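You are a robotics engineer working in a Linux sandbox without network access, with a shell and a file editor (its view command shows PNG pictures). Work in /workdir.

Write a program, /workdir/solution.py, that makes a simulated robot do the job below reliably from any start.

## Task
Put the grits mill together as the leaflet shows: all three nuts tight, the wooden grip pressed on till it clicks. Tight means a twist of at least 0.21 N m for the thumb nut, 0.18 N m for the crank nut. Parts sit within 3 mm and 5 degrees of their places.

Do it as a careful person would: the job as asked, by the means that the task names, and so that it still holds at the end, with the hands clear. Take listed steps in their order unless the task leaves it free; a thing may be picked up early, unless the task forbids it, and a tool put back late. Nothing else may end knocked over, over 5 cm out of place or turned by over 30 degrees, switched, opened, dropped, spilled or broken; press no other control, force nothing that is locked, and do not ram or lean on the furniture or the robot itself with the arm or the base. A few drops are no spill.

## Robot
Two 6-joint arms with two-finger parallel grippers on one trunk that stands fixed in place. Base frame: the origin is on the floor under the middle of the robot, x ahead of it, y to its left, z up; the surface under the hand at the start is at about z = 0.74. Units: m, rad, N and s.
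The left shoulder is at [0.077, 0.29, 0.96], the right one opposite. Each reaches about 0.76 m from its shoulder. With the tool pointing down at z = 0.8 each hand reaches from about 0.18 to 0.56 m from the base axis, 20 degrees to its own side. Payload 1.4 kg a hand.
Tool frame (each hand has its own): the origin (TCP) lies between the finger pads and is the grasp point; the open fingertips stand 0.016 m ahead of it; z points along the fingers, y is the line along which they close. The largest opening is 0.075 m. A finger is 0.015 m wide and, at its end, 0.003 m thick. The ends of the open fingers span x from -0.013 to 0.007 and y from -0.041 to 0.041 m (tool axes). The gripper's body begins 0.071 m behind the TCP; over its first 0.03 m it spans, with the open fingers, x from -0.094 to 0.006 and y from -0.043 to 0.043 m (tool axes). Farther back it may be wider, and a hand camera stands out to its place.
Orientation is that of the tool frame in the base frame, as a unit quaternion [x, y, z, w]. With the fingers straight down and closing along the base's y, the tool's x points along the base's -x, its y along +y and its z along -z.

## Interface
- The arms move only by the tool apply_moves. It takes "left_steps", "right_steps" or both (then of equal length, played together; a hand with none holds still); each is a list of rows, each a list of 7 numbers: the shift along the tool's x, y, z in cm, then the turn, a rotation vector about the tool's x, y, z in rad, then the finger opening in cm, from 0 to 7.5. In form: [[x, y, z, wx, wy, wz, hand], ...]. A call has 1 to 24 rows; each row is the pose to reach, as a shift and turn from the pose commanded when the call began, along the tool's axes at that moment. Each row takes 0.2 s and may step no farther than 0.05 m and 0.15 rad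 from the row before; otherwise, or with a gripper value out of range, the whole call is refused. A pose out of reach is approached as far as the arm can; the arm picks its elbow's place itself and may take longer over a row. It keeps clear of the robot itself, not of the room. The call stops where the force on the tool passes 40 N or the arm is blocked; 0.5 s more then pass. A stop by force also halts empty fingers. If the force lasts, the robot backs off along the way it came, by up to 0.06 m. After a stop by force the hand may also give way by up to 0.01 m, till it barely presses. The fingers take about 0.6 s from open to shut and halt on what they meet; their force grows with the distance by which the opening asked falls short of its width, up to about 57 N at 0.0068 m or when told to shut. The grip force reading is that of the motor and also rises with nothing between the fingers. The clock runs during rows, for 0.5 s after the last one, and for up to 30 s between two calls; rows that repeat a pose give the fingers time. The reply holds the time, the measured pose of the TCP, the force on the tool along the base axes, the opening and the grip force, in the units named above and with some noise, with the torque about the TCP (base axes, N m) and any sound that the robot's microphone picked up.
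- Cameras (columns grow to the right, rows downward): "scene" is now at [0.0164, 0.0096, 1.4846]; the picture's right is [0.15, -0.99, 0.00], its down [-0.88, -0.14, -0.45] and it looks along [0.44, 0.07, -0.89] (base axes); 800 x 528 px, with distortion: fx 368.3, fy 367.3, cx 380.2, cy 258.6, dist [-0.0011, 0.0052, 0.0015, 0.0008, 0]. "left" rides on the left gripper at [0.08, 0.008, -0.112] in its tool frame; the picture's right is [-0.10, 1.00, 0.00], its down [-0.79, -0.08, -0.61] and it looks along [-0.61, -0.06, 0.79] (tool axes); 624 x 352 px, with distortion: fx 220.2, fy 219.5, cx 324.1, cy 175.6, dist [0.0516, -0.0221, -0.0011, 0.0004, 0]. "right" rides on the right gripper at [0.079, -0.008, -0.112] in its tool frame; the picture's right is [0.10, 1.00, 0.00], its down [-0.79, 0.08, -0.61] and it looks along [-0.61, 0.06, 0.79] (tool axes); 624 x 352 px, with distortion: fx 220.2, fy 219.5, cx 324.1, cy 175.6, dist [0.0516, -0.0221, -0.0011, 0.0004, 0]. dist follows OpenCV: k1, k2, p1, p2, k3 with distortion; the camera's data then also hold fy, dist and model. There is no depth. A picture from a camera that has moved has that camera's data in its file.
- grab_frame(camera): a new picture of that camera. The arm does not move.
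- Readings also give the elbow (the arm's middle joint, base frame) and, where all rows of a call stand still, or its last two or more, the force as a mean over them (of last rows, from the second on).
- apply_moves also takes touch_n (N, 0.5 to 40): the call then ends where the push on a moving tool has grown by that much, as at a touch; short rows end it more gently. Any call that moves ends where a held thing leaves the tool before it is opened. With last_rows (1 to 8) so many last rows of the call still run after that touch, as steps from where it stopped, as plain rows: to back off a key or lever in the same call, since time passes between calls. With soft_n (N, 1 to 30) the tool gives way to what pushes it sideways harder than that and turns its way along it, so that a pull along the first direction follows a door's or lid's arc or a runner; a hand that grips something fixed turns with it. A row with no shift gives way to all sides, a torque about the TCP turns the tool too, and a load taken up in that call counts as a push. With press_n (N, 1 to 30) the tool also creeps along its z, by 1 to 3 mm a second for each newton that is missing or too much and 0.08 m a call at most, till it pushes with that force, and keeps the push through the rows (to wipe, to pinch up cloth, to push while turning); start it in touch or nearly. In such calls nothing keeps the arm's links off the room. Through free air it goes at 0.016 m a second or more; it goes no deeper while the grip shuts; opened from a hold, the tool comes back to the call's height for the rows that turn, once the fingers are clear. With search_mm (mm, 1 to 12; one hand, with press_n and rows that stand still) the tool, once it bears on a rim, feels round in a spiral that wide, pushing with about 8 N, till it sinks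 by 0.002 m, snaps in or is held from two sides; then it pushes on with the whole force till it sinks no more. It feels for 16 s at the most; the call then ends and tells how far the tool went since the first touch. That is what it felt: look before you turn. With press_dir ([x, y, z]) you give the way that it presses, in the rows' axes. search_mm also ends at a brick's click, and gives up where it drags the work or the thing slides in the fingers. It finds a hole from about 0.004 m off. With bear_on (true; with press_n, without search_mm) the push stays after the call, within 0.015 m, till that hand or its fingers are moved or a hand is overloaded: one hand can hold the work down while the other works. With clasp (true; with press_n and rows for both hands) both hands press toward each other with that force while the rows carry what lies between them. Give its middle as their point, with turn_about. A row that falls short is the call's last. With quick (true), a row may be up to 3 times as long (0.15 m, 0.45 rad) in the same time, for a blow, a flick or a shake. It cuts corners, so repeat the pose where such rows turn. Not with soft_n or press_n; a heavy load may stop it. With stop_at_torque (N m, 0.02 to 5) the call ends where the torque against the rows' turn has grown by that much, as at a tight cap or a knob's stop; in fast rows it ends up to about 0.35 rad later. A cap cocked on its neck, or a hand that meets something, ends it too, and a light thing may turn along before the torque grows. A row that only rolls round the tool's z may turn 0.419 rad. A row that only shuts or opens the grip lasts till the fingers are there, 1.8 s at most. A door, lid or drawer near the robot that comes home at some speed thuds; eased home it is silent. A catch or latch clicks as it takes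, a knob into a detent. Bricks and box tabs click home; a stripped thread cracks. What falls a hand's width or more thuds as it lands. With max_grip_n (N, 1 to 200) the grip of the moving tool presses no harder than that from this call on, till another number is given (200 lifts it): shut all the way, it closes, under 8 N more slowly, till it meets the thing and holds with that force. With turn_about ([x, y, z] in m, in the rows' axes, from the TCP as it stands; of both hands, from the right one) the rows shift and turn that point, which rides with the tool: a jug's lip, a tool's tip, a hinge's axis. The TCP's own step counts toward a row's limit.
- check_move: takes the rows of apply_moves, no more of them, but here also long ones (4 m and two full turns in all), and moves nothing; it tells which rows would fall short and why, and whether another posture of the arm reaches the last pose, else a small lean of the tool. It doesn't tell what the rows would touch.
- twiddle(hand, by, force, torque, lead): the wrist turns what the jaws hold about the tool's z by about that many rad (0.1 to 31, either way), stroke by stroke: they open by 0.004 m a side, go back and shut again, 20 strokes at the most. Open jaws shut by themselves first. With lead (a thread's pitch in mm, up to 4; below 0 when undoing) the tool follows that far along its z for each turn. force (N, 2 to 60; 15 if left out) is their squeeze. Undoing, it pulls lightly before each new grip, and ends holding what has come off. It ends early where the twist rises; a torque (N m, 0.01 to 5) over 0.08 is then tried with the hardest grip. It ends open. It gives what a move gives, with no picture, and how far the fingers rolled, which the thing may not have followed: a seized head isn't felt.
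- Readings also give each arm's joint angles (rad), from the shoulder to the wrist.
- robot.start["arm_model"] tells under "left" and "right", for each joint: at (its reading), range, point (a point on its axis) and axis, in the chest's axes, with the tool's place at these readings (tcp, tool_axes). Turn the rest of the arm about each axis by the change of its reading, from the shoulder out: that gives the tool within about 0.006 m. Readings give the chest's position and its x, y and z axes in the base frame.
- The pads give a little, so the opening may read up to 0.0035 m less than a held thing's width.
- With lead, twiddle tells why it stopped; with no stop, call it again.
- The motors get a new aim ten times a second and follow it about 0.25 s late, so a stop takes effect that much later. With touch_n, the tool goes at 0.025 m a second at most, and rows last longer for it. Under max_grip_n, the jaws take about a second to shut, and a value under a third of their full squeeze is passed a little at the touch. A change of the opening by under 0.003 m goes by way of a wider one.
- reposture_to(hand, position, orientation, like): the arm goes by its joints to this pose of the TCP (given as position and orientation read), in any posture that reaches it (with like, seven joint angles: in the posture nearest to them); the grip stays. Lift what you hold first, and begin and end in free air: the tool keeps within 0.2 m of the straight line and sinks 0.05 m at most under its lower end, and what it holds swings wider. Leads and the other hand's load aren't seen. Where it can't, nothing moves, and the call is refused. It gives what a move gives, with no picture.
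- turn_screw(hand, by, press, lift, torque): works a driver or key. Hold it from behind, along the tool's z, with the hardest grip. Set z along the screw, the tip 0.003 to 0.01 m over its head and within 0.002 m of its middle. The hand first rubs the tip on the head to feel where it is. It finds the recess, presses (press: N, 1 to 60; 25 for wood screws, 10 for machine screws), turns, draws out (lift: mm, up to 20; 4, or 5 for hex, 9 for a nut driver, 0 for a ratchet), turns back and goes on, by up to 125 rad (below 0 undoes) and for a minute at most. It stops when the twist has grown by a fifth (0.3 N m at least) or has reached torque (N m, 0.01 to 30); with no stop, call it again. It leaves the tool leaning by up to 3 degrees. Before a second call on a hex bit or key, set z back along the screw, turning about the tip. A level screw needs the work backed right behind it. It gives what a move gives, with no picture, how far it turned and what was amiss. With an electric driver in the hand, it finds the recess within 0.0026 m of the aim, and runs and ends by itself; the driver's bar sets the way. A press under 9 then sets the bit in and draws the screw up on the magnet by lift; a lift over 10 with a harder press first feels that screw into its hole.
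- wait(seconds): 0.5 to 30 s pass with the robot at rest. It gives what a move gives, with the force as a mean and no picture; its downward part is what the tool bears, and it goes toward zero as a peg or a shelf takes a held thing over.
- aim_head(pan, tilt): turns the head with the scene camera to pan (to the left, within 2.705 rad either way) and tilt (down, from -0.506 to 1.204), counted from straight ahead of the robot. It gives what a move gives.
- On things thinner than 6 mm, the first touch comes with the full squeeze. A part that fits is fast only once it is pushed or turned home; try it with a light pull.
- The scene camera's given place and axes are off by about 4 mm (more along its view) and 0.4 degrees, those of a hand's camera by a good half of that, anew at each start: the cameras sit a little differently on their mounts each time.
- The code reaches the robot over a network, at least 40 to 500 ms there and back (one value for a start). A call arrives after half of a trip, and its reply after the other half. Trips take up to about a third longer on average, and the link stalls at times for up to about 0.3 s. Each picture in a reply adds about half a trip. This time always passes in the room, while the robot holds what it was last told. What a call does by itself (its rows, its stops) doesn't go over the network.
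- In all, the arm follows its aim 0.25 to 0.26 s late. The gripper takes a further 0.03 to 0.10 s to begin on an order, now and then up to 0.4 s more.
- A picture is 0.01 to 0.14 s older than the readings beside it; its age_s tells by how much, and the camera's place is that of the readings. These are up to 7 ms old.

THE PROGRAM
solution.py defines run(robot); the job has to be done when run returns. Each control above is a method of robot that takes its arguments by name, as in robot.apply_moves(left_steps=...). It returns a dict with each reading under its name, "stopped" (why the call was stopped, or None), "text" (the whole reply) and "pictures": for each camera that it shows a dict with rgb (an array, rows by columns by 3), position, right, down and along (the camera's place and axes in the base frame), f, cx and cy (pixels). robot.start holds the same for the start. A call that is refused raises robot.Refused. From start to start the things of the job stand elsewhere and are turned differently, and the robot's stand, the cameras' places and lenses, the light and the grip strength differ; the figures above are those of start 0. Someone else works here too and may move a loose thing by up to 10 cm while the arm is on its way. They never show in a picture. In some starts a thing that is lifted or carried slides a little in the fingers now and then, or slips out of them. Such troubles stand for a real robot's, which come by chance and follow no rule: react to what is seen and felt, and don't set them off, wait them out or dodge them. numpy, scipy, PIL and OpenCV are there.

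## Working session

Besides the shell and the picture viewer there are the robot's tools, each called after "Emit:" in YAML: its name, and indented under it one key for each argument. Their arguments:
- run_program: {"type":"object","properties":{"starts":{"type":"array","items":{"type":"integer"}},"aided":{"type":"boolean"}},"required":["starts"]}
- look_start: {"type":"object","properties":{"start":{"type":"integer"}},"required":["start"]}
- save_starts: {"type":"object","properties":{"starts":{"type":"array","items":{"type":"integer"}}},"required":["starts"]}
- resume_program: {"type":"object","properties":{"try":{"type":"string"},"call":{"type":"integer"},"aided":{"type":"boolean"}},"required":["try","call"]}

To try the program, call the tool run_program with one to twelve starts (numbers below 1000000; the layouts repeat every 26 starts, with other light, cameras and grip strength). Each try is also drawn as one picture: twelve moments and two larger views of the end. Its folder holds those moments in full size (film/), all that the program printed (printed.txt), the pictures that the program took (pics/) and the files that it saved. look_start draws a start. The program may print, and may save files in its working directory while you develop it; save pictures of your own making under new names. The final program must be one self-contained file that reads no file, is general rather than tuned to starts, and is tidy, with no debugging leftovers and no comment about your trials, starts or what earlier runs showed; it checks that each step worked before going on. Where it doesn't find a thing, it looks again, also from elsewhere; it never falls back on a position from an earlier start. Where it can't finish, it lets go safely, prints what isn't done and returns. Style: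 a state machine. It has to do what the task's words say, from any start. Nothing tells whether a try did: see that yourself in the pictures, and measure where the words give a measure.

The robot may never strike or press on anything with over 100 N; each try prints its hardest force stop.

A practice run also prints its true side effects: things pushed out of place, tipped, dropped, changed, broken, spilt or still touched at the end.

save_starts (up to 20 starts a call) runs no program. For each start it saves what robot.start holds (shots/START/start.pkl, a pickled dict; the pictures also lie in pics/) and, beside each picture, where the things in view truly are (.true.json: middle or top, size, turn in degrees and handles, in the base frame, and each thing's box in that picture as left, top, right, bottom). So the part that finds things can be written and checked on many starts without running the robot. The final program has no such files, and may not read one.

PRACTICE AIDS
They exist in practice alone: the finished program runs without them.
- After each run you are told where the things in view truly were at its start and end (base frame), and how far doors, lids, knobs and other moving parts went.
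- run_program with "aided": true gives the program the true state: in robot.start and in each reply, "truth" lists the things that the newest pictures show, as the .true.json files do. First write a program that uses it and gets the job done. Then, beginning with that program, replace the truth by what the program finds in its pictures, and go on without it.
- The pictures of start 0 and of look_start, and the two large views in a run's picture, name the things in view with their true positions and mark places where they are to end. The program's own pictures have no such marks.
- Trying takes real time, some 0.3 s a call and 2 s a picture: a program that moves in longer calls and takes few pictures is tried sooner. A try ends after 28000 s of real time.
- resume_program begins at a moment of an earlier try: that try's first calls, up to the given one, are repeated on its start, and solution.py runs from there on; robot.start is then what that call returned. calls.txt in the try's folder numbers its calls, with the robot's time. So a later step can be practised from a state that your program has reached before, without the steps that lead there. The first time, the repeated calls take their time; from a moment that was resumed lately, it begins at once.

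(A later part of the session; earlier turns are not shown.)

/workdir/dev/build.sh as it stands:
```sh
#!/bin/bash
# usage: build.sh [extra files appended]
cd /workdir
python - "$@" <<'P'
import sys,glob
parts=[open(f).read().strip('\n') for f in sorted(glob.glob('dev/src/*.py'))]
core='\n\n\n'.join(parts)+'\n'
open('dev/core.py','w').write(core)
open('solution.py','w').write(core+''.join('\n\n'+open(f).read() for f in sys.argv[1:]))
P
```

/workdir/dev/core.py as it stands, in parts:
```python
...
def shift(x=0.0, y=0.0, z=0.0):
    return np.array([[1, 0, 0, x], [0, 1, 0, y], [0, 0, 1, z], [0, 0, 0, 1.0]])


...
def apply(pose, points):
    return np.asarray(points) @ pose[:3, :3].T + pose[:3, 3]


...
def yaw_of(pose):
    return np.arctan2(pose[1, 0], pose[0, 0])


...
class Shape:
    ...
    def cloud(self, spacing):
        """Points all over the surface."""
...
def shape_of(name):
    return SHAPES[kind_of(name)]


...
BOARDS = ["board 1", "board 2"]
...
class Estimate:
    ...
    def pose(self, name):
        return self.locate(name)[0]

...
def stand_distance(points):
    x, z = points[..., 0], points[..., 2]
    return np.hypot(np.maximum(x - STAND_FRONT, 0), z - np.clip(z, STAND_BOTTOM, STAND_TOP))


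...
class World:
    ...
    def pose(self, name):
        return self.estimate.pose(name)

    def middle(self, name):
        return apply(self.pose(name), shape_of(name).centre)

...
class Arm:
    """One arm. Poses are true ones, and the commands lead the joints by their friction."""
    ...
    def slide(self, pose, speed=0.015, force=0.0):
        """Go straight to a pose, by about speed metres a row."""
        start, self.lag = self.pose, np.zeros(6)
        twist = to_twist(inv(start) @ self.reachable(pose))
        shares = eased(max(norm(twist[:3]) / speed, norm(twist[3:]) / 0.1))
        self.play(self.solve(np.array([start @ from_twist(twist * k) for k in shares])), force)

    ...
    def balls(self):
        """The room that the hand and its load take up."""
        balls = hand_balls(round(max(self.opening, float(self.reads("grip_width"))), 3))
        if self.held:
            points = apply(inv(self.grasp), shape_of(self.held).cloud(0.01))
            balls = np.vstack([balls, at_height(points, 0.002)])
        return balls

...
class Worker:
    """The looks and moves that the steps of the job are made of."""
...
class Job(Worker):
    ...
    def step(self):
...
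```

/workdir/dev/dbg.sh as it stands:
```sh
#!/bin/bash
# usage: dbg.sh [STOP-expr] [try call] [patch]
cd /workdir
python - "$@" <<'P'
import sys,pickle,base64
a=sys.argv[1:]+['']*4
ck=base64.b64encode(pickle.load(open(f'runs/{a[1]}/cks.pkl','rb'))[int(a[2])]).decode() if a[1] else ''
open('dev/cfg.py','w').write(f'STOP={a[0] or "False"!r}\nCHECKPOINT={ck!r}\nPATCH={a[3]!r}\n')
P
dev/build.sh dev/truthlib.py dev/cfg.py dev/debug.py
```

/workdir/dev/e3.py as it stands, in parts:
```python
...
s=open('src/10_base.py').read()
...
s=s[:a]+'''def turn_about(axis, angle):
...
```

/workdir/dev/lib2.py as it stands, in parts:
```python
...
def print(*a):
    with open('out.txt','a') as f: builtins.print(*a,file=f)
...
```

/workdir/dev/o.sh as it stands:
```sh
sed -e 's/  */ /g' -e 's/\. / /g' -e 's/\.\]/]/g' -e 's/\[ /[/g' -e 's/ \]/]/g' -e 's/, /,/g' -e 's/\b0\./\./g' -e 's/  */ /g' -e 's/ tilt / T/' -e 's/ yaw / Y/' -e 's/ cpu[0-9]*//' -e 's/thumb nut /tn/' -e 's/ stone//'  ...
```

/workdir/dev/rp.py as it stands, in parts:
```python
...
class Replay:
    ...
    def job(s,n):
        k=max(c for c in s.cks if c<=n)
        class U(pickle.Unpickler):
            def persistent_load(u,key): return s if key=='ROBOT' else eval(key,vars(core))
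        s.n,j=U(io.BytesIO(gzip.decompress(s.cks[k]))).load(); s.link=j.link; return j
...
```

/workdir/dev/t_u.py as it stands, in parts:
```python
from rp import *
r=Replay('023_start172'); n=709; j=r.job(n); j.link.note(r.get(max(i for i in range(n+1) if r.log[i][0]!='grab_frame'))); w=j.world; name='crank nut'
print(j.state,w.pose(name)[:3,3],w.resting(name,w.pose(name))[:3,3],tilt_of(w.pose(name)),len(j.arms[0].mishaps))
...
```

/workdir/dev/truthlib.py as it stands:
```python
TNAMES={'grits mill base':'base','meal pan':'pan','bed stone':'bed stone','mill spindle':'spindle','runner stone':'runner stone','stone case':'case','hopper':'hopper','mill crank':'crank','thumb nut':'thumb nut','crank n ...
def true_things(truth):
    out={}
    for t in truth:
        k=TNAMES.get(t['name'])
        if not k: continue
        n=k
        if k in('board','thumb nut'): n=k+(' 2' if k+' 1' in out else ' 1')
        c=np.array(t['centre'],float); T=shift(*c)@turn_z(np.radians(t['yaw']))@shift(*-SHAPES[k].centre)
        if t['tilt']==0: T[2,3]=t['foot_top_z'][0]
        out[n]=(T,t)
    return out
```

```bash
cd /workdir/dev; sed -n 95,170p src/10_base.py; grep -n "STAND_FRONT *[,=]" src/*.py | head -3
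```

```text
    return (angle + period / 2) % period - period / 2


def around(count, period=2 * PI):
    return np.arange(count) * period / count


# ---------------------------------------------------------------------------- the arms' geometry

UPPER_ARM, FOREARM, ELBOW_BEND, WRIST = 0.264, 0.25224, 0.24017, 0.074
WRIST_TO_TOOL = np.array([0.044, 0.0, 0.1664])
JOINT_LOW = np.array([-2.583, -1.535, 0.035, -1.535, 0.035, -2.059])
JOINT_HIGH = np.array([3.019, 2.059, 3.054, 1.535, 3.106, 2.059])


def shoulder(side):
    return np.array([0.06, 0.3 * SIDES[side], 0.96])


def bearing(side, point):
    """The direction from the arm's first axis to a point."""
    x, y = point[:2] - shoulder(side)[:2]
    return np.arctan2(y, x)


def forward(side, joints):
    """The tool's pose, and the twist about the base origin that each joint gives it."""
    sign = -SIDES[side]
    links = [(shoulder(side), 2, sign, 0), ((0.02, 0, 0), 1, 1, 0), ((0, 0, UPPER_ARM), 1, 1, 0),
             ((-0.06, 0, 0.245), 1, 1, 0), ((0, 0, WRIST), 0, sign, PI / 2),
             ((0, 0, 0), 2, sign, 0)]
    pose, points, axes = np.eye(4), [], []
    for angle, (offset, axis, way, zero) in zip(np.moveaxis(joints, -1, 0), links):
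        pose = pose @ shift(*offset) @ turn_about(axis, way * (angle - zero))
        points.append(pose[..., :3, 3])
        axes.append(way * pose[..., :3, axis])
    return pose @ shift(*WRIST_TO_TOOL), np.c_[np.cross(points, axes), axes].T


def inverse(side, poses):
    """The joint angles for tool poses; the arm is stretched where it is too short."""
    sign, axes = -SIDES[side], poses[..., :3, :3]
    x, y, z = np.moveaxis(poses[..., :3, 3] - axes @ WRIST_TO_TOOL - shoulder(side), -1, 0)
    azimuth = np.arctan2(y, x)
    c, s = np.cos(azimuth)[..., None], np.sin(azimuth)[..., None]
    ahead = c * axes[..., 0, :] + s * axes[..., 1, :]
    aside = c * axes[..., 1, :] - s * axes[..., 0, :]
    pitch = np.arctan2(ahead[..., 2], axes[..., 2, 2]) % (2 * PI)
    lean = -np.arcsin(np.clip(aside[..., 2], -1, 1))
    roll = np.arctan2(aside[..., 0], aside[..., 1])
    out, up = np.hypot(x, y) - 0.02 - WRIST * np.sin(pitch), z - WRIST * np.cos(pitch)
    cosine = (out ** 2 + up ** 2 - UPPER_ARM ** 2 - FOREARM ** 2) / (2 * UPPER_ARM * FOREARM)
    bend = np.arccos(np.clip(cosine, -1, 1))
    lift = np.arctan2(out, up) - np.angle(UPPER_ARM + FOREARM * np.exp(1j * bend))
    elbow = bend + ELBOW_BEND
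    return np.stack([sign * azimuth, lift, elbow, pitch - lift - elbow,
                     PI / 2 + sign * lean, sign * roll], -1)


def slack(joints):
    """How far postures are from the joints' ends and from a stretched arm."""
    return np.minimum(np.minimum(joints - JOINT_LOW, JOINT_HIGH - joints).min(-1),
                      (joints[..., 2] - ELBOW_BEND - 0.1) / 2)


def point_rates(side, joints, point):
    """The velocity that each joint gives a point which rides with the tool."""
    twists = forward(side, joints)[1]
    return twists[:3] + np.cross(twists[3:].T, point).T


def pointing_down(point, yaw, pitch):
    """A tool pose with the fingers down, leaning by pitch toward the direction yaw."""
    return shift(*point) @ turn_z(yaw) @ turn_y(PI - pitch)


src/10_base.py:26:STAND_FRONT, STAND_BOTTOM, STAND_TOP = 0.168, 0.79, 0.866       # the slab that bears the arms
src/40_world.py:32:    return np.hypot(np.maximum(x - STAND_FRONT, 0), z - np.clip(z, STAND_BOTTOM, STAND_TOP))
```

```bash
cd /workdir/dev; cat > t_r.py <<'E'
from rp import *
np.set_printoptions(precision=1)
def rep(s):
    w=s.world; balls=s.balls(); c=apply(s.pose,balls[:,:3])
    out=[]
    for n in w.things:
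        if n==J.name: continue
        d=cKDTree(apply(w.pose(n),shape_of(n).cloud(0.003))).query(c)[0]-balls[:,3]; k=d.argmin(); out.append((round(d[k]*1000,1),n,(balls[k]*1000).round()))
    d=stand_distance(c)-balls[:,3]; k=d.argmin(); out.append((round(d[k]*1000,1),'stand',(balls[k]*1000).round(),(c[k]*1000).round()))
    print('   ',sorted(out,key=lambda o:o[0])[:3])
def g(s,pose):
    s.slide(pose,0.008); m=(pose-s.pose)[:3,3]; rep(s)
    if norm(m)>0.003:
        s.slide(shift(*m/2)@pose); m=(pose-s.pose)[:3,3]; rep(s)
    print('    axes',s.pose[:3,:3].T.round(2).tolist())
    return norm(m)<0.005
Arm.reach=g
for run,n in (('173',347),('166',570),('177',567),('178',408)):
    r=Replay('023_start'+run); J=j=r.job(n); print(run,n,j.state,j.name)
    j.step()
    for b in BOARDS: print('    ',b,j.world.middle(b)*1000,np.degrees(yaw_of(j.world.pose(b))))
    print('    ',[(t['name'],t['centre'],t['yaw']) for t in r.log[0][2]['truth'] if 'board' in t['name']])
E
OMP_NUM_THREADS=1 python t_r.py 2>&1 | cut -c1-250
```

```text
173 347 State.PICK thumb nut 2
    [(np.float64(3.3), 'board 1', array([ 4., 22., 14.,  2.])), (np.float64(15.1), 'grip', array([ -2., -29., -32.,   8.])), (np.float64(80.9), 'crank nut', array([ -2., -29., -32.,   8.]))]
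    [(np.float64(3.1), 'board 1', array([ 4., 22., 14.,  2.])), (np.float64(16.2), 'grip', array([ -2., -29., -32.,   8.])), (np.float64(81.9), 'crank nut', array([ -2., -29., -32.,   8.]))]
    axes [[-0.27, 0.89, -0.36], [0.96, 0.29, -0.01], [0.09, -0.35, -0.93]]
thumb nut 2: the fingers met something
     board 1 [ 446.7 -152.6  744.9] 90.19292885699365
     board 2 [418.5 424.6 744.3] 91.06118227568656
     [('white board', [0.419, 0.421, 0.76], -89.0), ('white board', [0.445, -0.155, 0.745], -90.0)]
166 570 State.PICK crank nut
    [(np.float64(21.5), 'case', array([-12., -39., -88.,  21.])), (np.float64(24.0), 'stand', array([-90.,  45., -75.,   6.]), array([195.,  -6., 880.])), (np.float64(29.9), 'board 1', array([  87.,    9., -121.,   21.]))]
    [(np.float64(20.7), 'case', array([-12., -39., -88.,  21.])), (np.float64(22.6), 'stand', array([-90.,  45., -75.,   6.]), array([194.,  -5., 877.])), (np.float64(27.8), 'board 1', array([  87.,    9., -121.,   21.]))]
    axes [[0.64, -0.39, -0.67], [-0.53, -0.85, -0.02], [-0.56, 0.37, -0.74]]
crank nut: the fingers met something
     board 1 [ 398.3 -204.9  744.7] 89.96230881041666
     board 2 [434.8 429.4 744.8] 77.83426157380131
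     [('white board', [0.395, -0.205, 0.745], -90.0), ('white board', [0.431, 0.429, 0.76], -102.0)]
177 567 State.PICK crank nut
    [(np.float64(-0.6), 'case', array([-90.,  30., -75.,   6.])), (np.float64(0.4), 'thumb nut 2', array([-75.,  13., -88.,  21.])), (np.float64(8.5), 'base', array([-90.,  22., -75.,   6.]))]
    [(np.float64(0.2), 'thumb nut 2', array([-75.,  13., -89.,  21.])), (np.float64(1.3), 'case', array([-75.,  39., -88.,  21.])), (np.float64(7.5), 'base', array([-90.,  22., -75.,   6.]))]
    axes [[-0.47, -0.86, 0.2], [-0.88, 0.48, -0.02], [-0.07, -0.19, -0.98]]
crank nut: the fingers met something
     board 1 [ 411.3 -308.7  744.8] 88.19106811396063
     board 2 [384.2 297.2 744.9] 94.15926963247834
     [('white board', [0.383, 0.295, 0.76], -86.0), ('white board', [0.411, -0.309, 0.745], -92.0)]
178 408 State.PICK thumb nut 2
    [(np.float64(2.2), 'board 2', array([ 4., 22., 14.,  2.])), (np.float64(22.1), 'stand', array([-90., -45., -75.,   6.]), array([ 196., -107.,  869.])), (np.float64(29.4), 'grip', array([  0.,  27., -21.,   6.]))]
    [(np.float64(2.4), 'board 2', array([ 4., 22., 14.,  2.])), (np.float64(21.1), 'stand', array([-90., -45., -75.,   6.]), array([ 195., -109.,  869.])), (np.float64(30.0), 'grip', array([  0.,  27., -21.,   6.]))]
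    axes [[0.89, 0.25, -0.37], [0.27, -0.96, -0.0], [-0.35, -0.1, -0.93]]
thumb nut 2: the fingers met something
     board 1 [386.6 421.9 744.8] 90.89829254914955
     board 2 [ 415.4 -207.2  744.7] 84.12267728050756
     [('white board', [0.416, -0.204, 0.745], -96.0), ('white board', [0.385, 0.423, 0.76], -89.0)]
```

```bash
cd /workdir/dev; cat > patch1.txt <<'E'
job.todo=["bed stone","spindle","runner stone","crank","crank nut","grip"]
def land(s,g,o,_land=Worker.land,_k=[0]):
    if s.name=="crank nut":
        a=np.random.default_rng().random()*6.28; r=[.0075,.0045,0][_k[0]] if _k[0]<3 else None; _k[0]+=1
        if r is not None: o=np.array([np.cos(a),np.sin(a)])*r
    return _land(s,g,o)
Worker.land=land
E
./dbg.sh "spy.t>1000 or job.state is State.STRAIGHTEN or (spy.t>800 and job.state is State.SCREW)" "" "" "$(cat patch1.txt)"; cat fake.py | head -60; nproc
```

```text
"""Blind kinematic fake: exercises planner + job logic on all layouts."""
import sys,pickle,time,traceback; sys.path[:0]=['/workdir/dev']
from core import *
import core, lay
exec(open('/workdir/dev/truthlib.py').read())
np.set_printoptions(suppress=True,linewidth=200,precision=2)
class R:
    class Refused(Exception): pass
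    def __init__(s,n):
        s.start=pickle.load(open(f'/workdir/shots/{n}/start.pkl','rb')); s.r=dict(s.start); s.r['stopped']=None; s.n=n; s.cmd={}; s.t=0; s.k=0; s.pics=0; s.calls=0
    def setp(s,h,T): s.calls+=1; s.cmd[h]=T; s.r[h+'_joint angles']=np.insert(inverse(h,T),2,0); return dict(s.r)
    def reposture_to(s,hand,position,orientation,like):
        T=shift(*position); T[:3,:3]=Rotation.from_quat(orientation).as_matrix(); return s.setp(hand,T)
    def apply_moves(s,**k):
        h='left' if 'left_steps' in k else 'right'; r=np.array(k[h+'_steps']); s.t+=len(r)*.2+.8; q=3 if k.get('quick') else 1
        d=np.diff(np.vstack([np.zeros(7),r]),axis=0); assert norm(d[:,:3],axis=1).max()<5*q and 0<=r[:,6].min() and r[:,6].max()<=7.5
        s.r[h+'_grip_width']=r[-1,6]/100 or s.job.width; s.r['text']='heard: snap' if s.job.state is State.PRESS else ''; s.r['stopped']=None
        s.r[h+'_torque']=[0,0,0.6]
        if 'stop_at_torque' in k:
            s.k+=1; s.r[h+'_torque']=[0,0,0.1]
            if s.k%3==0: s.r['stopped']='torque'
        return s.setp(h,s.cmd[h]@from_twist(r[-1,:6]/[100,100,100,1,1,1]))
    def wait(s,**k): return dict(s.r)
    def aim_head(s,**k): return dict(s.r)
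class V: scores=Counter({n:1 for n in LEAFLET+['base']})
class FakeEyes:
    def __init__(s,w,r): s.w=w; s.r=r; s.tt=true_things(lay.things(r.n))
    def take_picture(s,c): s.r.pics+=1; return V
    def look(s,c,also=(),lift=0): s.r.pics+=1; return V
    def balance_white(s,*a): pass
    def find_table(s,v):
        f=min(min(t['centre'][0]-min(t['size'][:2])/2 for T,t in s.tt.values())-0.03,0.29); l=max(t['centre'][1]+t['size'][1]/2 for T,t in s.tt.values())+0.04
        s.w.table=Table((GRID[...,0]>f)&(GRID[...,0]<f+.55)&(GRID[...,1]<l)&(GRID[...,1]>l-1.28))
    def misses(s,*a): return False
    def adopt(s,v,n,g): return s.recognise(v,n)
    def follow(s,*a,**k): return 1
    def recognise(s,v,name,near=None,likely=()):
        w=s.w
        if name in w.things:
            P=w.pose(name)
            if s.r.job.visits[name,State.SET_DOWN]:
                t=tilt_of(P); rest=min(part_of(name).rests,key=lambda r:abs(r-t)); ax=unit(np.cross((0,0,1),P[:3,2])); w.put(name,None,w.resting(name,from_twist(np.r_[0,0,0,ax*(rest-t)])@P,w.middle(name)),FLAT)
            return True
        if name not in s.tt:
            if near is None: return False
            w.put(name,None,w.resting(name,np.eye(4),np.array([w.table.front+.04,-.25])),FLAT); return True
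        T,t=s.tt[name]; c=np.array(t['centre'])
        if t['tilt']>2 and name!='spindle':
            d=w.downhill(name,c,0.005)
            if name=='crank': d=T[:3,0]*(np.sign(T[:3,0]@d) or 1)
            if not d.any(): d=np.array([np.cos(s.r.n),np.sin(s.r.n),0])
            T=w.resting(name,from_twist(np.r_[0,0,0,np.radians(t['tilt'])*np.cross((0,0,1),d)])@T,c)
        w.put(name,None,T,FLAT); return True
Worker.takes_spindle=Worker.takes_thread=lambda *a:True
Arm.lead=lambda s,j,w,f:np.zeros(6)
def one(n):
    r=R(n); j=r.job=Job(r); j.eyes=FakeEyes(j.world,r); out=[]; t0=time.time(); core.print=lambda *a:out.append('<'+' '.join(a)+'>')
    P=j.planner
    def wrapf(name,fmt):
        f=getattr(P,name)
2
```

```bash
cd /workdir/dev; for r in 156 180 170 173 181 166 163 179; do echo "== $r"; ./o.sh 023_start$r 200 | awk '/INSERT grip/{f=1} f&&/land|passed|push|heard|>>>/{print} /LET_GO grip|RECOVER grip/{if(f&&p)exit} /PRESS/{p=1}' | tail -9 | cut -c1-150; done
```

```text
== 156
 land .174 [0 0] est[23.2 84.9 170.3] true[25.9 81.4 167.5] T1/6 Y53/121
 passed True est[24.9 86.2 166.5] true[26.2 82.8 162.5] T2/5 Y53/120
 push (0,0,-4) [-.9 -.5 7.4] [-4 -3.1 6.3] est[25.1 87.4 158.6] true[25.6 83.6 155.5] T1/5 Y53/120
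 push (0,0,-8) [-2.4 -1.1 12] [-3.8 -3.6 3.3] est[24.6 87.7 155.5] true[26.4 84.2 153.5] T1/5 Y53/120
 push (0,0,-12) [-2.7 -2.8 13.6] [-3.3 -4.7 1.5] est[23.6 88.4 153.7] true[26.4 84.2 152.5] T1/5 Y53/120
 push (0,0,-16) [-1.7 -2.4 16.9] [-4.8 -5.1 -.1] est[24.6 89.6 152.2] true[25.9 85 150.5] T0/3 Y53/120
 push (0,0,-22) [-3 -1.4 19.2] [-3.6 -6.6 -1] est[22.7 90.3 151.2] true[25.3 85.8 149.5] T1/1 Y53/120
>>> grip: it does not click
== 180
 land .174 [0 0] est[35.3 82.5 166.3] true[35.4 78.5 162.5] T1/8 Y62/161
 passed True est[35.3 82.5 166.3] true[35.4 78.5 162.5] T1/8 Y62/161
 push (0,0,-4) [-1.2 -.2 10.8] [-2.6 -2 8.5] est[35.4 84 159.6] true[35.6 79.9 156.5] T2/7 Y62/161
 push (0,0,-8) [-2.6 -1.7 12] [-2.6 -2.1 6.4] est[35.3 84.1 157.6] true[35.6 79.9 154.5] T2/6 Y62/161
 push (0,0,-12) [-2.6 .1 16] [-2.7 -2.3 4.1] est[35.3 84.4 155.3] true[36.4 80.5 152.5] T2/6 Y62/161
 push (0,0,-16) [-4.3 -4.3 17.5] [-3.4 -2 2.6] est[36 84.7 153.7] true[36.4 80.5 151.5] T1/5 Y62/161
 push (0,0,-22) [-2 .1 20.5] [-3.8 -2.7 1.4] est[35.9 85.4 152.5] true[37.3 81 150.5] T1/3 Y62/161
>>> grip: it does not click
== 170
 land .174 [.8 1.3] est[-74.4 -47 167.6] true[-74.7 -50.2 169.5] T2/5 Y51/149
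 passed False est[-74.4 -44.2 168.7] true[-75.6 -47.1 169.5] T3/3 Y51/149
 land .174 [-.7 1.3] est[-75.9 -44 167.4] true[-76.6 -47.1 169.5] T2/3 Y50/149
 passed False est[-75.4 -41.1 168.7] true[-77.4 -44 169.5] T4/2 Y50/149
 land .174 [-1.5 0] est[-76.6 -40.5 165.7] true[-79.3 -41.9 167.5] T3/4 Y50/149
 passed True est[-76.6 -40.5 165.7] true[-79.3 -41.9 167.5] T3/4 Y50/149
 push (0,0,-4) [0 .3 4.1] [.5 .5 -.7] est[-77.7 -40.4 149.1] true[-79.3 -41.9 151.5] T3/3 Y50/149
 ! 850 heard: snap
 push (0,0,-8) [.3 .5 2.9] [-.7 -.3 -2.2] est[-79.1 -41.2 147.5] true[-79.3 -41.9 150.5] T3/3 Y50/149
== 173
 land .174 [0 0] est[38.7 77.6 165.6] true[38 75.9 164.5] T1/3 Y50/-104
 passed True est[38.7 77.6 165.6] true[38 75.9 164.5] T1/3 Y50/-104
 push (0,0,-4) [-1 -.6 5.9] [-2.4 -1.6 1.3] est[39 79.4 153.3] true[39.2 77.8 152.5] T1/2 Y50/-104
 push (0,0,-8) [.5 0 5.9] [-4 -2.6 -.2] est[40 81.2 151.7] true[39.6 79.1 151.5] T1/2 Y50/-104
 push (0,0,-12) [-3.7 -2.9 11.6] [-3.1 -3.3 -1.7] est[38.8 81.5 150.3] true[39.6 79.1 150.5] T1/2 Y50/-104
 ! 683 heard: snap
 push (0,0,-16) [-1.1 .4 12.7] [-4.5 -3.3 -1.8] est[40 82.1 150.1] true[39.1 80 150.5] T1/1 Y50/-104
== 181
 land .174 [0 0] est[-38.7 78.7 165] true[-38 78.4 165.5] T3/4 Y-44/-53
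 passed True est[-38.7 78.7 165] true[-38 78.4 165.5] T3/4 Y-44/-53
 ! 792 heard: snap
 push (0,0,-4) [-1.4 -.2 4.2] [.3 .3 .1] est[-37.7 77.9 151.7] true[-38 78.4 152.5] T2/3 Y-44/-53
== 166
 land .174 [0 0] est[-88.3 -17 165.8] true[-87.8 -17.1 167.5] T3/5 Y41/-156
 passed True est[-88.3 -17 165.8] true[-87.8 -17.1 167.5] T3/5 Y41/-156
 ! 751 heard: snap
 push (0,0,-4) [1.9 1.8 5.7] [1.1 .1 -1.5] est[-87.4 -15.1 148.9] true[-86.9 -15 151.5] T3/4 Y41/-157
== 163
 land .174 [0 0] est[46.3 75.5 166.5] true[46.8 73.3 167.5] T1/2 Y47/44
 passed True est[46.3 75.5 166.5] true[46.8 73.3 167.5] T1/2 Y47/44
 push (0,0,-4) [-1.2 .4 5.2] [-3 -1.4 .2] est[47.7 76.3 151] true[47.7 73.7 151.5] T1/2 Y47/44
 ! 697 heard: snap
 push (0,0,-8) [-.7 .7 6.3] [-3.4 -2.4 -.5] est[47.6 77.3 150.3] true[47.3 74.6 150.5] T1/2 Y47/44
== 179
 land .174 [0 0] est[-89.7 4.2 167.2] true[-88.5 4.7 167.5] T2/1 Y54/67
 passed True est[-89 4.2 164.7] true[-88.5 4.7 164.5] T3/2 Y54/66
 ! 691 heard: snap
```

Emit:
run_program:
  starts: [182,185,204,206,203,198,186,188,187,191,195,201]
  aided: true

```text
start 182: the program ran to its end; ended at 839 s after 413 calls; force stops 0; side effects: none; picture: runs/024_start182/film.png
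truly, at the start (base frame, m): grits mill base middle [0.347, 0.074, 0.789], turned -34.0 degrees; meal pan middle [0.474, 0.516, 0.761], turned 105.0 degrees; bed stone middle [0.317, 0.49, 0.767], turned 29.0 degrees; mill spindle middle [0.474, 0.313, 0.821], turned -89.0 degrees; runner stone middle [0.277, 0.324, 0.769], turned -77.0 degrees; stone case middle [0.483, -0.205, 0.779], turned -90.0 degrees; hopper middle [0.361, -0.27, 0.777], turned 153.0 degrees; mill crank middle [0.246, -0.216, 0.764], turned -89.0 degrees; thumb nut middle [0.344, -0.382, 0.747], turned 30.0 degrees; thumb nut middle [0.57, -0.164, 0.747], turned -134.0 degrees; crank nut middle [0.212, -0.122, 0.748], turned 1.0 degrees; crank grip middle [0.271, -0.326, 0.77], turned 6.0 degrees; white board middle [0.395, -0.205, 0.745], turned -90.0 degrees; white board middle [0.402, 0.392, 0.76], turned -89.0 degrees; leaflet middle [0.734, 0.133, 0.873], turned -82.0 degrees
truly, at the end (base frame, m): grits mill base middle [0.347, 0.074, 0.789], turned -34.0 degrees; meal pan middle [0.474, 0.516, 0.761], turned 105.0 degrees; bed stone middle [0.347, 0.074, 0.791], turned -37.0 degrees; mill spindle middle [0.346, 0.073, 0.832], turned -143.0 degrees; runner stone middle [0.346, 0.073, 0.813], turned 155.0 degrees; stone case middle [0.483, -0.205, 0.779], turned -90.0 degrees; hopper middle [0.361, -0.27, 0.777], turned 153.0 degrees; mill crank middle [0.313, 0.046, 0.898], turned -141.0 degrees; thumb nut middle [0.344, -0.382, 0.747], turned 30.0 degrees; thumb nut middle [0.57, -0.164, 0.747], turned -134.0 degrees; crank nut middle [0.345, 0.071, 0.904], turned -32.0 degrees; crank grip middle [0.279, 0.018, 0.913], turned 132.0 degrees; white board middle [0.395, -0.205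, 0.745], turned -90.0 degrees; white board middle [0.402, 0.392, 0.76], turned -89.0 degrees
t839 debug stop

start 185: the program ran to its end; ended at 837 s after 408 calls; force stops 0; side effects: none; picture: runs/024_start185/film.png
truly, at the start (base frame, m): grits mill base middle [0.527, 0.118, 0.789], turned 75.0 degrees; meal pan middle [0.52, 0.533, 0.761], turned -117.0 degrees; bed stone middle [0.273, 0.533, 0.765], turned 64.0 degrees; mill spindle middle [0.482, 0.335, 0.821], turned -96.0 degrees; runner stone middle [0.306, 0.321, 0.769], turned -60.0 degrees; stone case middle [0.591, -0.211, 0.779], turned -11.0 degrees; hopper middle [0.283, 0.056, 0.767], turned 22.0 degrees; mill crank middle [0.391, -0.251, 0.764], turned 98.0 degrees; thumb nut middle [0.266, -0.315, 0.747], turned 84.0 degrees; thumb nut middle [0.441, -0.063, 0.747], turned -11.0 degrees; crank nut middle [0.532, -0.082, 0.758], turned 175.0 degrees; crank grip middle [0.381, -0.348, 0.76], turned -117.0 degrees; white board middle [0.421, 0.421, 0.76], turned -96.0 degrees; white board middle [0.445, -0.205, 0.745], turned -90.0 degrees
truly, at the end (base frame, m): grits mill base middle [0.385, 0.083, 0.789], turned 77.0 degrees; meal pan middle [0.52, 0.533, 0.761], turned -117.0 degrees; bed stone middle [0.385, 0.083, 0.791], turned 19.0 degrees; mill spindle middle [0.384, 0.082, 0.832], turned -156.0 degrees; runner stone middle [0.384, 0.082, 0.813], turned -158.0 degrees; stone case middle [0.591, -0.211, 0.779], turned -11.0 degrees; hopper middle [0.405, 0.412, 0.777], turned 83.0 degrees; mill crank middle [0.346, 0.063, 0.898], turned -153.0 degrees; thumb nut middle [0.266, -0.315, 0.747], turned 84.0 degrees; thumb nut middle [0.441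, -0.063, 0.747], turned -11.0 degrees; crank nut middle [0.382, 0.081, 0.904], turned -162.0 degrees; crank grip middle [0.306, 0.043, 0.913], turned -59.0 degrees; white board middle [0.445, -0.205, 0.745], turned -90.0 degrees; white board middle [0.421, 0.421, 0.76], turned -96.0 degrees
t837 base: the left arm stopped: stopped in row 8 (left hand): the held thi | debug stop

start 204: the program ran to its end; ended at 968 s after 481 calls; force stops 0; side effects: none; picture: runs/024_start204/film.png
truly, at the start (base frame, m): grits mill base middle [0.477, 0.106, 0.789], turned -58.0 degrees; meal pan middle [0.462, 0.532, 0.761], turned 107.0 degrees; bed stone middle [0.25, 0.442, 0.767], turned 20.0 degrees; mill spindle middle [0.457, 0.344, 0.821], turned -89.0 degrees; runner stone middle [0.279, 0.2, 0.759], turned -173.0 degrees; stone case middle [0.513, -0.123, 0.779], turned 11.0 degrees; hopper middle [0.277, 0.022, 0.767], turned -56.0 degrees; mill crank middle [0.383, -0.218, 0.764], turned 4.0 degrees; thumb nut middle [0.255, -0.136, 0.747], turned 47.0 degrees; thumb nut middle [0.396, -0.347, 0.747], turned -57.0 degrees; crank nut middle [0.224, -0.27, 0.748], turned 21.0 degrees; crank grip middle [0.311, -0.122, 0.77], turned -103.0 degrees; white board middle [0.416, -0.204, 0.745], turned -96.0 degrees; white board middle [0.385, 0.423, 0.76], turned -89.0 degrees
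truly, at the end (base frame, m): grits mill base middle [0.375, 0.054, 0.789], turned -56.0 degrees; meal pan middle [0.462, 0.532, 0.761], turned 107.0 degrees; bed stone middle [0.375, 0.054, 0.791], turned -119.0 degrees; mill spindle middle [0.375, 0.053, 0.832], turned 52.0 degrees; runner stone middle [0.375, 0.053, 0.813], turned -8.0 degrees; stone case middle [0.513, -0.123, 0.779], turned 11.0 degrees; hopper middle [0.368, 0.43, 0.777], turned 21.0 degrees; mill crank middle [0.352, 0.018, 0.898], turned -124.0 degrees; thumb nut middle [0.255, -0.136, 0.747], turned 47.0 degrees; thumb nut middle [0.396, -0.347, 0.747], turned -57.0 degrees; crank nut middle [0.374, 0.051, 0.904], turned -87.0 degrees; crank grip middle [0.327, -0.019, 0.913], turned -119.0 degrees; white board middle [0.416, -0.204, 0.745], turned -96.0 degrees; white board middle [0.385, 0.423, 0.76], turned -89.0 degrees
t968 debug stop

start 206: the program ran to its end; ended at 1005 s after 454 calls; force stops 0; side effects: mill grip is still touched; picture: runs/024_start206/film.png
truly, at the start (base frame, m): grits mill base middle [0.344, 0.179, 0.789], turned 147.0 degrees; meal pan middle [0.459, 0.626, 0.759], turned -3.0 degrees; bed stone middle [0.264, 0.525, 0.767], turned 14.0 degrees; mill spindle middle [0.514, 0.416, 0.821], turned -76.0 degrees; runner stone middle [0.281, 0.372, 0.766], turned 0.0 degrees; stone case middle [0.528, -0.253, 0.777], turned -177.0 degrees; hopper middle [0.462, -0.007, 0.767], turned -31.0 degrees; mill crank middle [0.274, -0.322, 0.754], turned 155.0 degrees; thumb nut middle [0.575, -0.028, 0.747], turned -13.0 degrees; thumb nut middle [0.367, -0.315, 0.747], turned -145.0 degrees; crank nut middle [0.282, -0.051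, 0.758], turned -16.0 degrees; crank grip middle [0.405, -0.115, 0.77], turned 128.0 degrees; white board middle [0.395, -0.155, 0.745], turned -90.0 degrees; white board middle [0.427, 0.477, 0.76], turned -76.0 degrees
truly, at the end (base frame, m): grits mill base middle [0.316, 0.116, 0.789], turned 145.0 degrees; meal pan middle [0.459, 0.626, 0.759], turned -3.0 degrees; bed stone middle [0.315, 0.116, 0.791], turned -95.0 degrees; mill spindle middle [0.314, 0.116, 0.832], turned -141.0 degrees; runner stone middle [0.314, 0.116, 0.813], turned -142.0 degrees; stone case middle [0.528, -0.253, 0.777], turned -177.0 degrees; hopper middle [0.462, -0.007, 0.767], turned -31.0 degrees; mill crank middle [0.281, 0.089, 0.898], turned -139.0 degrees; thumb nut middle [0.575, -0.028, 0.747], turned -13.0 degrees; thumb nut middle [0.367, -0.315, 0.747], turned -145.0 degrees; crank nut middle [0.312, 0.115, 0.904], turned 64.0 degrees; crank grip middle [0.408, -0.115, 0.821], turned 128.0 degrees; white board middle [0.395, -0.155, 0.745], turned -90.0 degrees; white board middle [0.427, 0.477, 0.76], turned -76.0 degrees; leaflet middle [0.772, 0.105, 0.873], turned -78.0 degrees
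t1004 debug stop

start 203: the program ran to its end; ended at 856 s after 393 calls; force stops 0; side effects: none; picture: runs/024_start203/film.png
truly, at the start (base frame, m): grits mill base middle [0.385, 0.001, 0.789], turned -180.0 degrees; meal pan middle [0.513, 0.375, 0.761], turned -27.0 degrees; bed stone middle [0.233, 0.377, 0.767], turned -43.0 degrees; mill spindle middle [0.459, 0.221, 0.821], turned -86.0 degrees; runner stone middle [0.229, 0.232, 0.768], turned -59.0 degrees; stone case middle [0.376, -0.232, 0.779], turned -8.0 degrees; hopper middle [0.552, -0.025, 0.767], turned -170.0 degrees; mill crank middle [0.388, -0.454, 0.757], turned -7.0 degrees; thumb nut middle [0.223, -0.319, 0.747], turned -4.0 degrees; thumb nut middle [0.573, -0.116, 0.747], turned 130.0 degrees; crank nut middle [0.229, -0.117, 0.748], turned 82.0 degrees; crank grip middle [0.554, -0.174, 0.76], turned 149.0 degrees; white board middle [0.383, 0.295, 0.76], turned -86.0 degrees; white board middle [0.411, -0.309, 0.745], turned -92.0 degrees
truly, at the end (base frame, m): grits mill base middle [0.355, -0.029, 0.789], turned -180.0 degrees; meal pan middle [0.513, 0.375, 0.761], turned -27.0 degrees; bed stone middle [0.355, -0.029, 0.791], turned 57.0 degrees; mill spindle middle [0.356, -0.028, 0.832], turned -150.0 degrees; runner stone middle [0.356, -0.028, 0.813], turned -149.0 degrees; stone case middle [0.376, -0.232, 0.779], turned -8.0 degrees; hopper middle [0.552, -0.025, 0.767], turned -170.0 degrees; mill crank middle [0.389, -0.001, 0.899], turned 38.0 degrees; thumb nut middle [0.223, -0.319, 0.747], turned -4.0 degrees; thumb nut middle [0.573, -0.116, 0.747], turned 130.0 degrees; crank nut middle [0.357, -0.026, 0.904], turned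 -158.0 degrees; crank grip middle [0.424, 0.026, 0.914], turned 171.0 degrees; white board middle [0.383, 0.295, 0.76], turned -86.0 degrees; leaflet middle [0.772, 0.013, 0.873], turned -97.0 degrees; white board middle [0.411, -0.309, 0.745], turned -92.0 degrees
t856 debug stop

start 198: the program ran to its end; ended at 810 s after 348 calls; force stops 0; side effects: mill crank is still touched; picture: runs/024_start198/film.png
truly, at the start (base frame, m): grits mill base middle [0.494, -0.062, 0.789], turned 57.0 degrees; meal pan middle [0.488, 0.349, 0.761], turned 21.0 degrees; bed stone middle [0.313, 0.383, 0.767], turned 74.0 degrees; mill spindle middle [0.45, 0.173, 0.821], turned -97.0 degrees; runner stone middle [0.232, 0.043, 0.759], turned 57.0 degrees; stone case middle [0.507, -0.448, 0.779], turned 57.0 degrees; hopper middle [0.29, -0.154, 0.767], turned 45.0 degrees; mill crank middle [0.251, -0.364, 0.764], turned 129.0 degrees; thumb nut middle [0.372, -0.495, 0.747], turned 42.0 degrees; thumb nut middle [0.293, -0.502, 0.747], turned -157.0 degrees; crank nut middle [0.199, -0.466, 0.748], turned 7.0 degrees; crank grip middle [0.368, -0.349, 0.77], turned -47.0 degrees; white board middle [0.395, -0.355, 0.745], turned -90.0 degrees; white board middle [0.39, 0.261, 0.76], turned -97.0 degrees
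truly, at the end (base frame, m): grits mill base middle [0.394, -0.076, 0.789], turned 54.0 degrees; meal pan middle [0.488, 0.349, 0.761], turned 21.0 degrees; bed stone middle [0.394, -0.076, 0.791], turned -6.0 degrees; mill spindle middle [0.394, -0.076, 0.831], turned -17.0 degrees; runner stone middle [0.394, -0.076, 0.813], turned -84.0 degrees; stone case middle [0.507, -0.448, 0.779], turned 57.0 degrees; hopper middle [0.43, -0.294, 0.777], turned 0.0 degrees; mill crank middle [0.384, -0.036, 0.895], turned 103.0 degrees; thumb nut middle [0.372, -0.495, 0.747], turned 42.0 degrees; thumb nut middle [0.293, -0.502, 0.747], turned -157.0 degrees; crank nut middle [0.394, -0.076, 0.91], turned -10.0 degrees; crank grip middle [0.368, -0.349, 0.77], turned -47.0 degrees; white board middle [0.39, 0.261, 0.76], turned -97.0 degrees; white board middle [0.395, -0.355, 0.745], turned -90.0 degrees; leaflet middle [0.757, -0.029, 0.873], turned -93.0 degrees
t810 debug stop

start 186: the program ran to its end; ended at 1003 s after 463 calls; force stops 0; side effects: mill grip is still touched; picture: runs/024_start186/film.png
truly, at the start (base frame, m): grits mill base middle [0.46, 0.167, 0.789], turned 3.0 degrees; meal pan middle [0.585, 0.45, 0.761], turned -53.0 degrees; bed stone middle [0.377, 0.574, 0.764], turned -103.0 degrees; mill spindle middle [0.494, 0.331, 0.821], turned -98.0 degrees; runner stone middle [0.4, 0.43, 0.769], turned -151.0 degrees; stone case middle [0.586, -0.202, 0.779], turned -78.0 degrees; hopper middle [0.412, -0.076, 0.777], turned -99.0 degrees; mill crank middle [0.448, -0.239, 0.764], turned -117.0 degrees; thumb nut middle [0.323, 0.081, 0.747], turned -83.0 degrees; thumb nut middle [0.37, 0.013, 0.747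], turned -158.0 degrees; crank nut middle [0.374, -0.369, 0.748], turned 115.0 degrees; crank grip middle [0.308, -0.355, 0.752], turned -19.0 degrees; white board middle [0.435, 0.42, 0.76], turned -98.0 degrees; white board middle [0.449, -0.198, 0.745], turned -89.0 degrees
truly, at the end (base frame, m): grits mill base middle [0.381, 0.084, 0.789], turned 4.0 degrees; meal pan middle [0.585, 0.45, 0.761], turned -53.0 degrees; bed stone middle [0.381, 0.084, 0.791], turned 126.0 degrees; mill spindle middle [0.38, 0.083, 0.832], turned -169.0 degrees; runner stone middle [0.38, 0.083, 0.813], turned 130.0 degrees; stone case middle [0.586, -0.202, 0.779], turned -78.0 degrees; hopper middle [0.412, -0.076, 0.777], turned -99.0 degrees; mill crank middle [0.339, 0.073, 0.898], turned -166.0 degrees; thumb nut middle [0.389, -0.176, 0.757], turned -114.0 degrees; thumb nut middle [0.331, -0.13, 0.757], turned -173.0 degrees; crank nut middle [0.378, 0.082, 0.904], turned 170.0 degrees; crank grip middle [0.309, -0.355, 0.803], turned -28.0 degrees; white board middle [0.449, -0.198, 0.745], turned -89.0 degrees; white board middle [0.435, 0.42, 0.76], turned -98.0 degrees
t1003 debug stop

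start 188: the program ran to its end; ended at 1007 s after 435 calls; force stops 0; side effects: none; picture: runs/024_start188/film.png
truly, at the start (base frame, m): grits mill base middle [0.398, 0.07, 0.789], turned -130.0 degrees; meal pan middle [0.532, 0.441, 0.76], turned -60.0 degrees; bed stone middle [0.292, 0.496, 0.767], turned -173.0 degrees; mill spindle middle [0.444, 0.298, 0.821], turned -90.0 degrees; runner stone middle [0.292, 0.317, 0.769], turned -90.0 degrees; stone case middle [0.447, -0.201, 0.779], turned 85.0 degrees; hopper middle [0.21, -0.098, 0.767], turned -103.0 degrees; mill crank middle [0.275, -0.44, 0.754], turned 122.0 degrees; thumb nut middle [0.342, -0.089, 0.747], turned 11.0 degrees; thumb nut middle [0.297, -0.261, 0.757], turned 177.0 degrees; crank nut middle [0.273, -0.361, 0.758], turned 163.0 degrees; crank grip middle [0.406, -0.402, 0.752], turned 176.0 degrees; white board middle [0.345, -0.255, 0.745], turned -90.0 degrees; white board middle [0.375, 0.378, 0.76], turned -90.0 degrees
truly, at the end (base frame, m): grits mill base middle [0.398, 0.07, 0.789], turned -130.0 degrees; meal pan middle [0.532, 0.441, 0.76], turned -60.0 degrees; bed stone middle [0.398, 0.07, 0.791], turned 110.0 degrees; mill spindle middle [0.399, 0.07, 0.832], turned -126.0 degrees; runner stone middle [0.399, 0.07, 0.813], turned 173.0 degrees; stone case middle [0.447, -0.201, 0.779], turned 85.0 degrees; hopper middle [0.21, -0.098, 0.767], turned -103.0 degrees; mill crank middle [0.379, 0.035, 0.899], turned -122.0 degrees; thumb nut middle [0.342, -0.089, 0.747], turned 11.0 degrees; thumb nut middle [0.297, -0.261, 0.757], turned 177.0 degrees; crank nut middle [0.401, 0.069, 0.904], turned -78.0 degrees; crank grip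 middle [0.287, -0.03, 0.752], turned -139.0 degrees; white board middle [0.375, 0.378, 0.76], turned -90.0 degrees; white board middle [0.345, -0.255, 0.745], turned -90.0 degrees
t1006 crank: the right arm stopped: stopped in row 7 (right hand): the held  | debug stop

start 187: the program ran to its end; ended at 993 s after 421 calls; force stops 0; side effects: none; picture: runs/024_start187/film.png
truly, at the start (base frame, m): grits mill base middle [0.492, -0.003, 0.789], turned 180.0 degrees; meal pan middle [0.547, 0.444, 0.761], turned 161.0 degrees; bed stone middle [0.295, 0.37, 0.767], turned -125.0 degrees; mill spindle middle [0.54, 0.282, 0.821], turned -71.0 degrees; runner stone middle [0.41, 0.23, 0.769], turned 162.0 degrees; stone case middle [0.568, -0.297, 0.779], turned 96.0 degrees; hopper middle [0.315, -0.076, 0.767], turned 137.0 degrees; mill crank middle [0.494, -0.122, 0.762], turned 16.0 degrees; thumb nut middle [0.258, -0.248, 0.747], turned 4.0 degrees; thumb nut middle [0.319, -0.19, 0.757], turned 14.0 degrees; crank nut middle [0.321, -0.434, 0.748], turned 114.0 degrees; crank grip middle [0.303, -0.28, 0.77], turned 159.0 degrees; white board middle [0.445, -0.255, 0.745], turned -90.0 degrees; white board middle [0.448, 0.335, 0.76], turned -71.0 degrees
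truly, at the end (base frame, m): grits mill base middle [0.385, 0.069, 0.789], turned 179.0 degrees; meal pan middle [0.547, 0.444, 0.761], turned 161.0 degrees; bed stone middle [0.385, 0.069, 0.791], turned 176.0 degrees; mill spindle middle [0.385, 0.068, 0.832], turned 129.0 degrees; runner stone middle [0.385, 0.068, 0.813], turned 7.0 degrees; stone case middle [0.568, -0.297, 0.779], turned 96.0 degrees; hopper middle [0.417, -0.25, 0.777], turned 101.0 degrees; mill crank middle [0.372, 0.027, 0.898], turned -108.0 degrees; thumb nut middle [0.258, -0.248, 0.747], turned 4.0 degrees; thumb nut middle [0.319, -0.19, 0.757], turned 14.0 degrees; crank nut middle [0.385, 0.066, 0.904], turned 66.0 degrees; crank grip middle [0.358, -0.015, 0.913], turned -114.0 degrees; white board middle [0.445, -0.255, 0.745], turned -90.0 degrees; white board middle [0.448, 0.335, 0.76], turned -71.0 degrees
t992 debug stop

start 191: the program ran to its end; ended at 763 s after 376 calls; force stops 0; side effects: none; picture: runs/024_start191/film.png
truly, at the start (base frame, m): grits mill base middle [0.574, 0.024, 0.789], turned -117.0 degrees; meal pan middle [0.561, 0.426, 0.761], turned -82.0 degrees; bed stone middle [0.383, 0.403, 0.767], turned -173.0 degrees; mill spindle middle [0.571, 0.263, 0.821], turned -86.0 degrees; runner stone middle [0.465, 0.24, 0.769], turned -145.0 degrees; stone case middle [0.62, -0.239, 0.779], turned -115.0 degrees; hopper middle [0.369, 0.081, 0.767], turned -164.0 degrees; mill crank middle [0.494, -0.41, 0.76], turned 138.0 degrees; thumb nut middle [0.464, -0.269, 0.757], turned 24.0 degrees; thumb nut middle [0.403, -0.274, 0.757], turned -95.0 degrees; crank nut middle [0.404, -0.068, 0.748], turned -7.0 degrees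; crank grip middle [0.413, -0.397, 0.76], turned -128.0 degrees; white board middle [0.495, -0.255, 0.745], turned -90.0 degrees; white board middle [0.496, 0.339, 0.76], turned -86.0 degrees
truly, at the end (base frame, m): grits mill base middle [0.399, 0.073, 0.789], turned -119.0 degrees; meal pan middle [0.561, 0.426, 0.761], turned -82.0 degrees; bed stone middle [0.398, 0.074, 0.791], turned -179.0 degrees; mill spindle middle [0.397, 0.073, 0.832], turned -157.0 degrees; runner stone middle [0.398, 0.073, 0.813], turned -158.0 degrees; stone case middle [0.62, -0.239, 0.779], turned -115.0 degrees; hopper middle [0.335, 0.516, 0.767], turned -90.0 degrees; mill crank middle [0.358, 0.055, 0.898], turned -156.0 degrees; thumb nut middle [0.464, -0.269, 0.757], turned 24.0 degrees; thumb nut middle [0.403, -0.274, 0.757], turned -95.0 degrees; crank nut middle [0.395, 0.072, 0.904], turned -19.0 degrees; crank grip middle [0.318, 0.037, 0.913], turned -58.0 degrees; white board middle [0.495, -0.255, 0.745], turned -90.0 degrees; white board middle [0.496, 0.339, 0.76], turned -86.0 degrees
t763 debug stop

start 195: the program ran to its end; ended at 858 s after 414 calls; force stops 0; side effects: mill crank is still touched; picture: runs/024_start195/film.png
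truly, at the start (base frame, m): grits mill base middle [0.445, 0.14, 0.789], turned 2.0 degrees; meal pan middle [0.603, 0.597, 0.761], turned 43.0 degrees; bed stone middle [0.352, 0.439, 0.764], turned -76.0 degrees; mill spindle middle [0.596, 0.407, 0.821], turned -82.0 degrees; runner stone middle [0.508, 0.337, 0.767], turned 9.0 degrees; stone case middle [0.589, -0.085, 0.779], turned 82.0 degrees; hopper middle [0.393, -0.03, 0.777], turned 61.0 degrees; mill crank middle [0.369, -0.26, 0.764], turned 110.0 degrees; thumb nut middle [0.327, 0.272, 0.747], turned -11.0 degrees; thumb nut middle [0.606, -0.217, 0.757], turned 111.0 degrees; crank nut middle [0.524, -0.234, 0.758], turned -8.0 degrees; crank grip middle [0.357, -0.172, 0.77], turned 12.0 degrees; white board middle [0.494, -0.15, 0.745], turned -91.0 degrees; white board middle [0.516, 0.477, 0.76], turned -82.0 degrees
truly, at the end (base frame, m): grits mill base middle [0.389, 0.072, 0.789], turned 2.0 degrees; meal pan middle [0.603, 0.597, 0.761], turned 43.0 degrees; bed stone middle [0.389, 0.072, 0.791], turned -121.0 degrees; mill spindle middle [0.388, 0.072, 0.832], turned -133.0 degrees; runner stone middle [0.388, 0.071, 0.813], turned -11.0 degrees; stone case middle [0.589, -0.085, 0.779], turned 82.0 degrees; hopper middle [0.419, -0.109, 0.777], turned 45.0 degrees; mill crank middle [0.358, 0.041, 0.895], turned -133.0 degrees; thumb nut middle [0.327, 0.272, 0.747], turned -11.0 degrees; thumb nut middle [0.606, -0.217, 0.757], turned 111.0 degrees; crank nut middle [0.386, 0.071, 0.91], turned 32.0 degrees; crank grip middle [0.357, -0.172, 0.77], turned 12.0 degrees; white board middle [0.494, -0.15, 0.745], turned -91.0 degrees
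t858 debug stop

start 201: the program ran to its end; ended at 940 s after 393 calls; force stops 0; side effects: none; picture: runs/024_start201/film.png
truly, at the start (base frame, m): grits mill base middle [0.536, 0.018, 0.789], turned -17.0 degrees; meal pan middle [0.492, 0.412, 0.761], turned -72.0 degrees; bed stone middle [0.296, 0.454, 0.764], turned -86.0 degrees; mill spindle middle [0.503, 0.239, 0.821], turned -86.0 degrees; runner stone middle [0.385, 0.233, 0.769], turned 145.0 degrees; stone case middle [0.574, -0.338, 0.779], turned 78.0 degrees; hopper middle [0.413, -0.207, 0.777], turned -2.0 degrees; mill crank middle [0.454, -0.467, 0.76], turned 65.0 degrees; thumb nut middle [0.547, -0.153, 0.747], turned 80.0 degrees; thumb nut middle [0.316, -0.117, 0.747], turned 7.0 degrees; crank nut middle [0.257, -0.391, 0.748], turned 175.0 degrees; crank grip middle [0.267, -0.175, 0.76], turned -149.0 degrees; white board middle [0.428, 0.314, 0.76], turned -86.0 degrees; white board middle [0.457, -0.315, 0.745], turned -88.0 degrees
truly, at the end (base frame, m): grits mill base middle [0.381, 0.067, 0.789], turned -16.0 degrees; meal pan middle [0.492, 0.412, 0.761], turned -72.0 degrees; bed stone middle [0.381, 0.067, 0.791], turned 164.0 degrees; mill spindle middle [0.38, 0.066, 0.832], turned -143.0 degrees; runner stone middle [0.38, 0.066, 0.813], turned 96.0 degrees; stone case middle [0.574, -0.338, 0.779], turned 78.0 degrees; hopper middle [0.413, -0.207, 0.777], turned -2.0 degrees; mill crank middle [0.347, 0.038, 0.898], turned -141.0 degrees; thumb nut middle [0.547, -0.153, 0.747], turned 80.0 degrees; thumb nut middle [0.316, -0.117, 0.747], turned 7.0 degrees; crank nut middle [0.378, 0.064, 0.904], turned -73.0 degrees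; crank grip middle [0.312, 0.01, 0.912], turned -175.0 degrees; white board middle [0.428, 0.314, 0.76], turned -86.0 degrees; white board middle [0.457, -0.315, 0.745], turned -88.0 degrees
t939 debug stop
```

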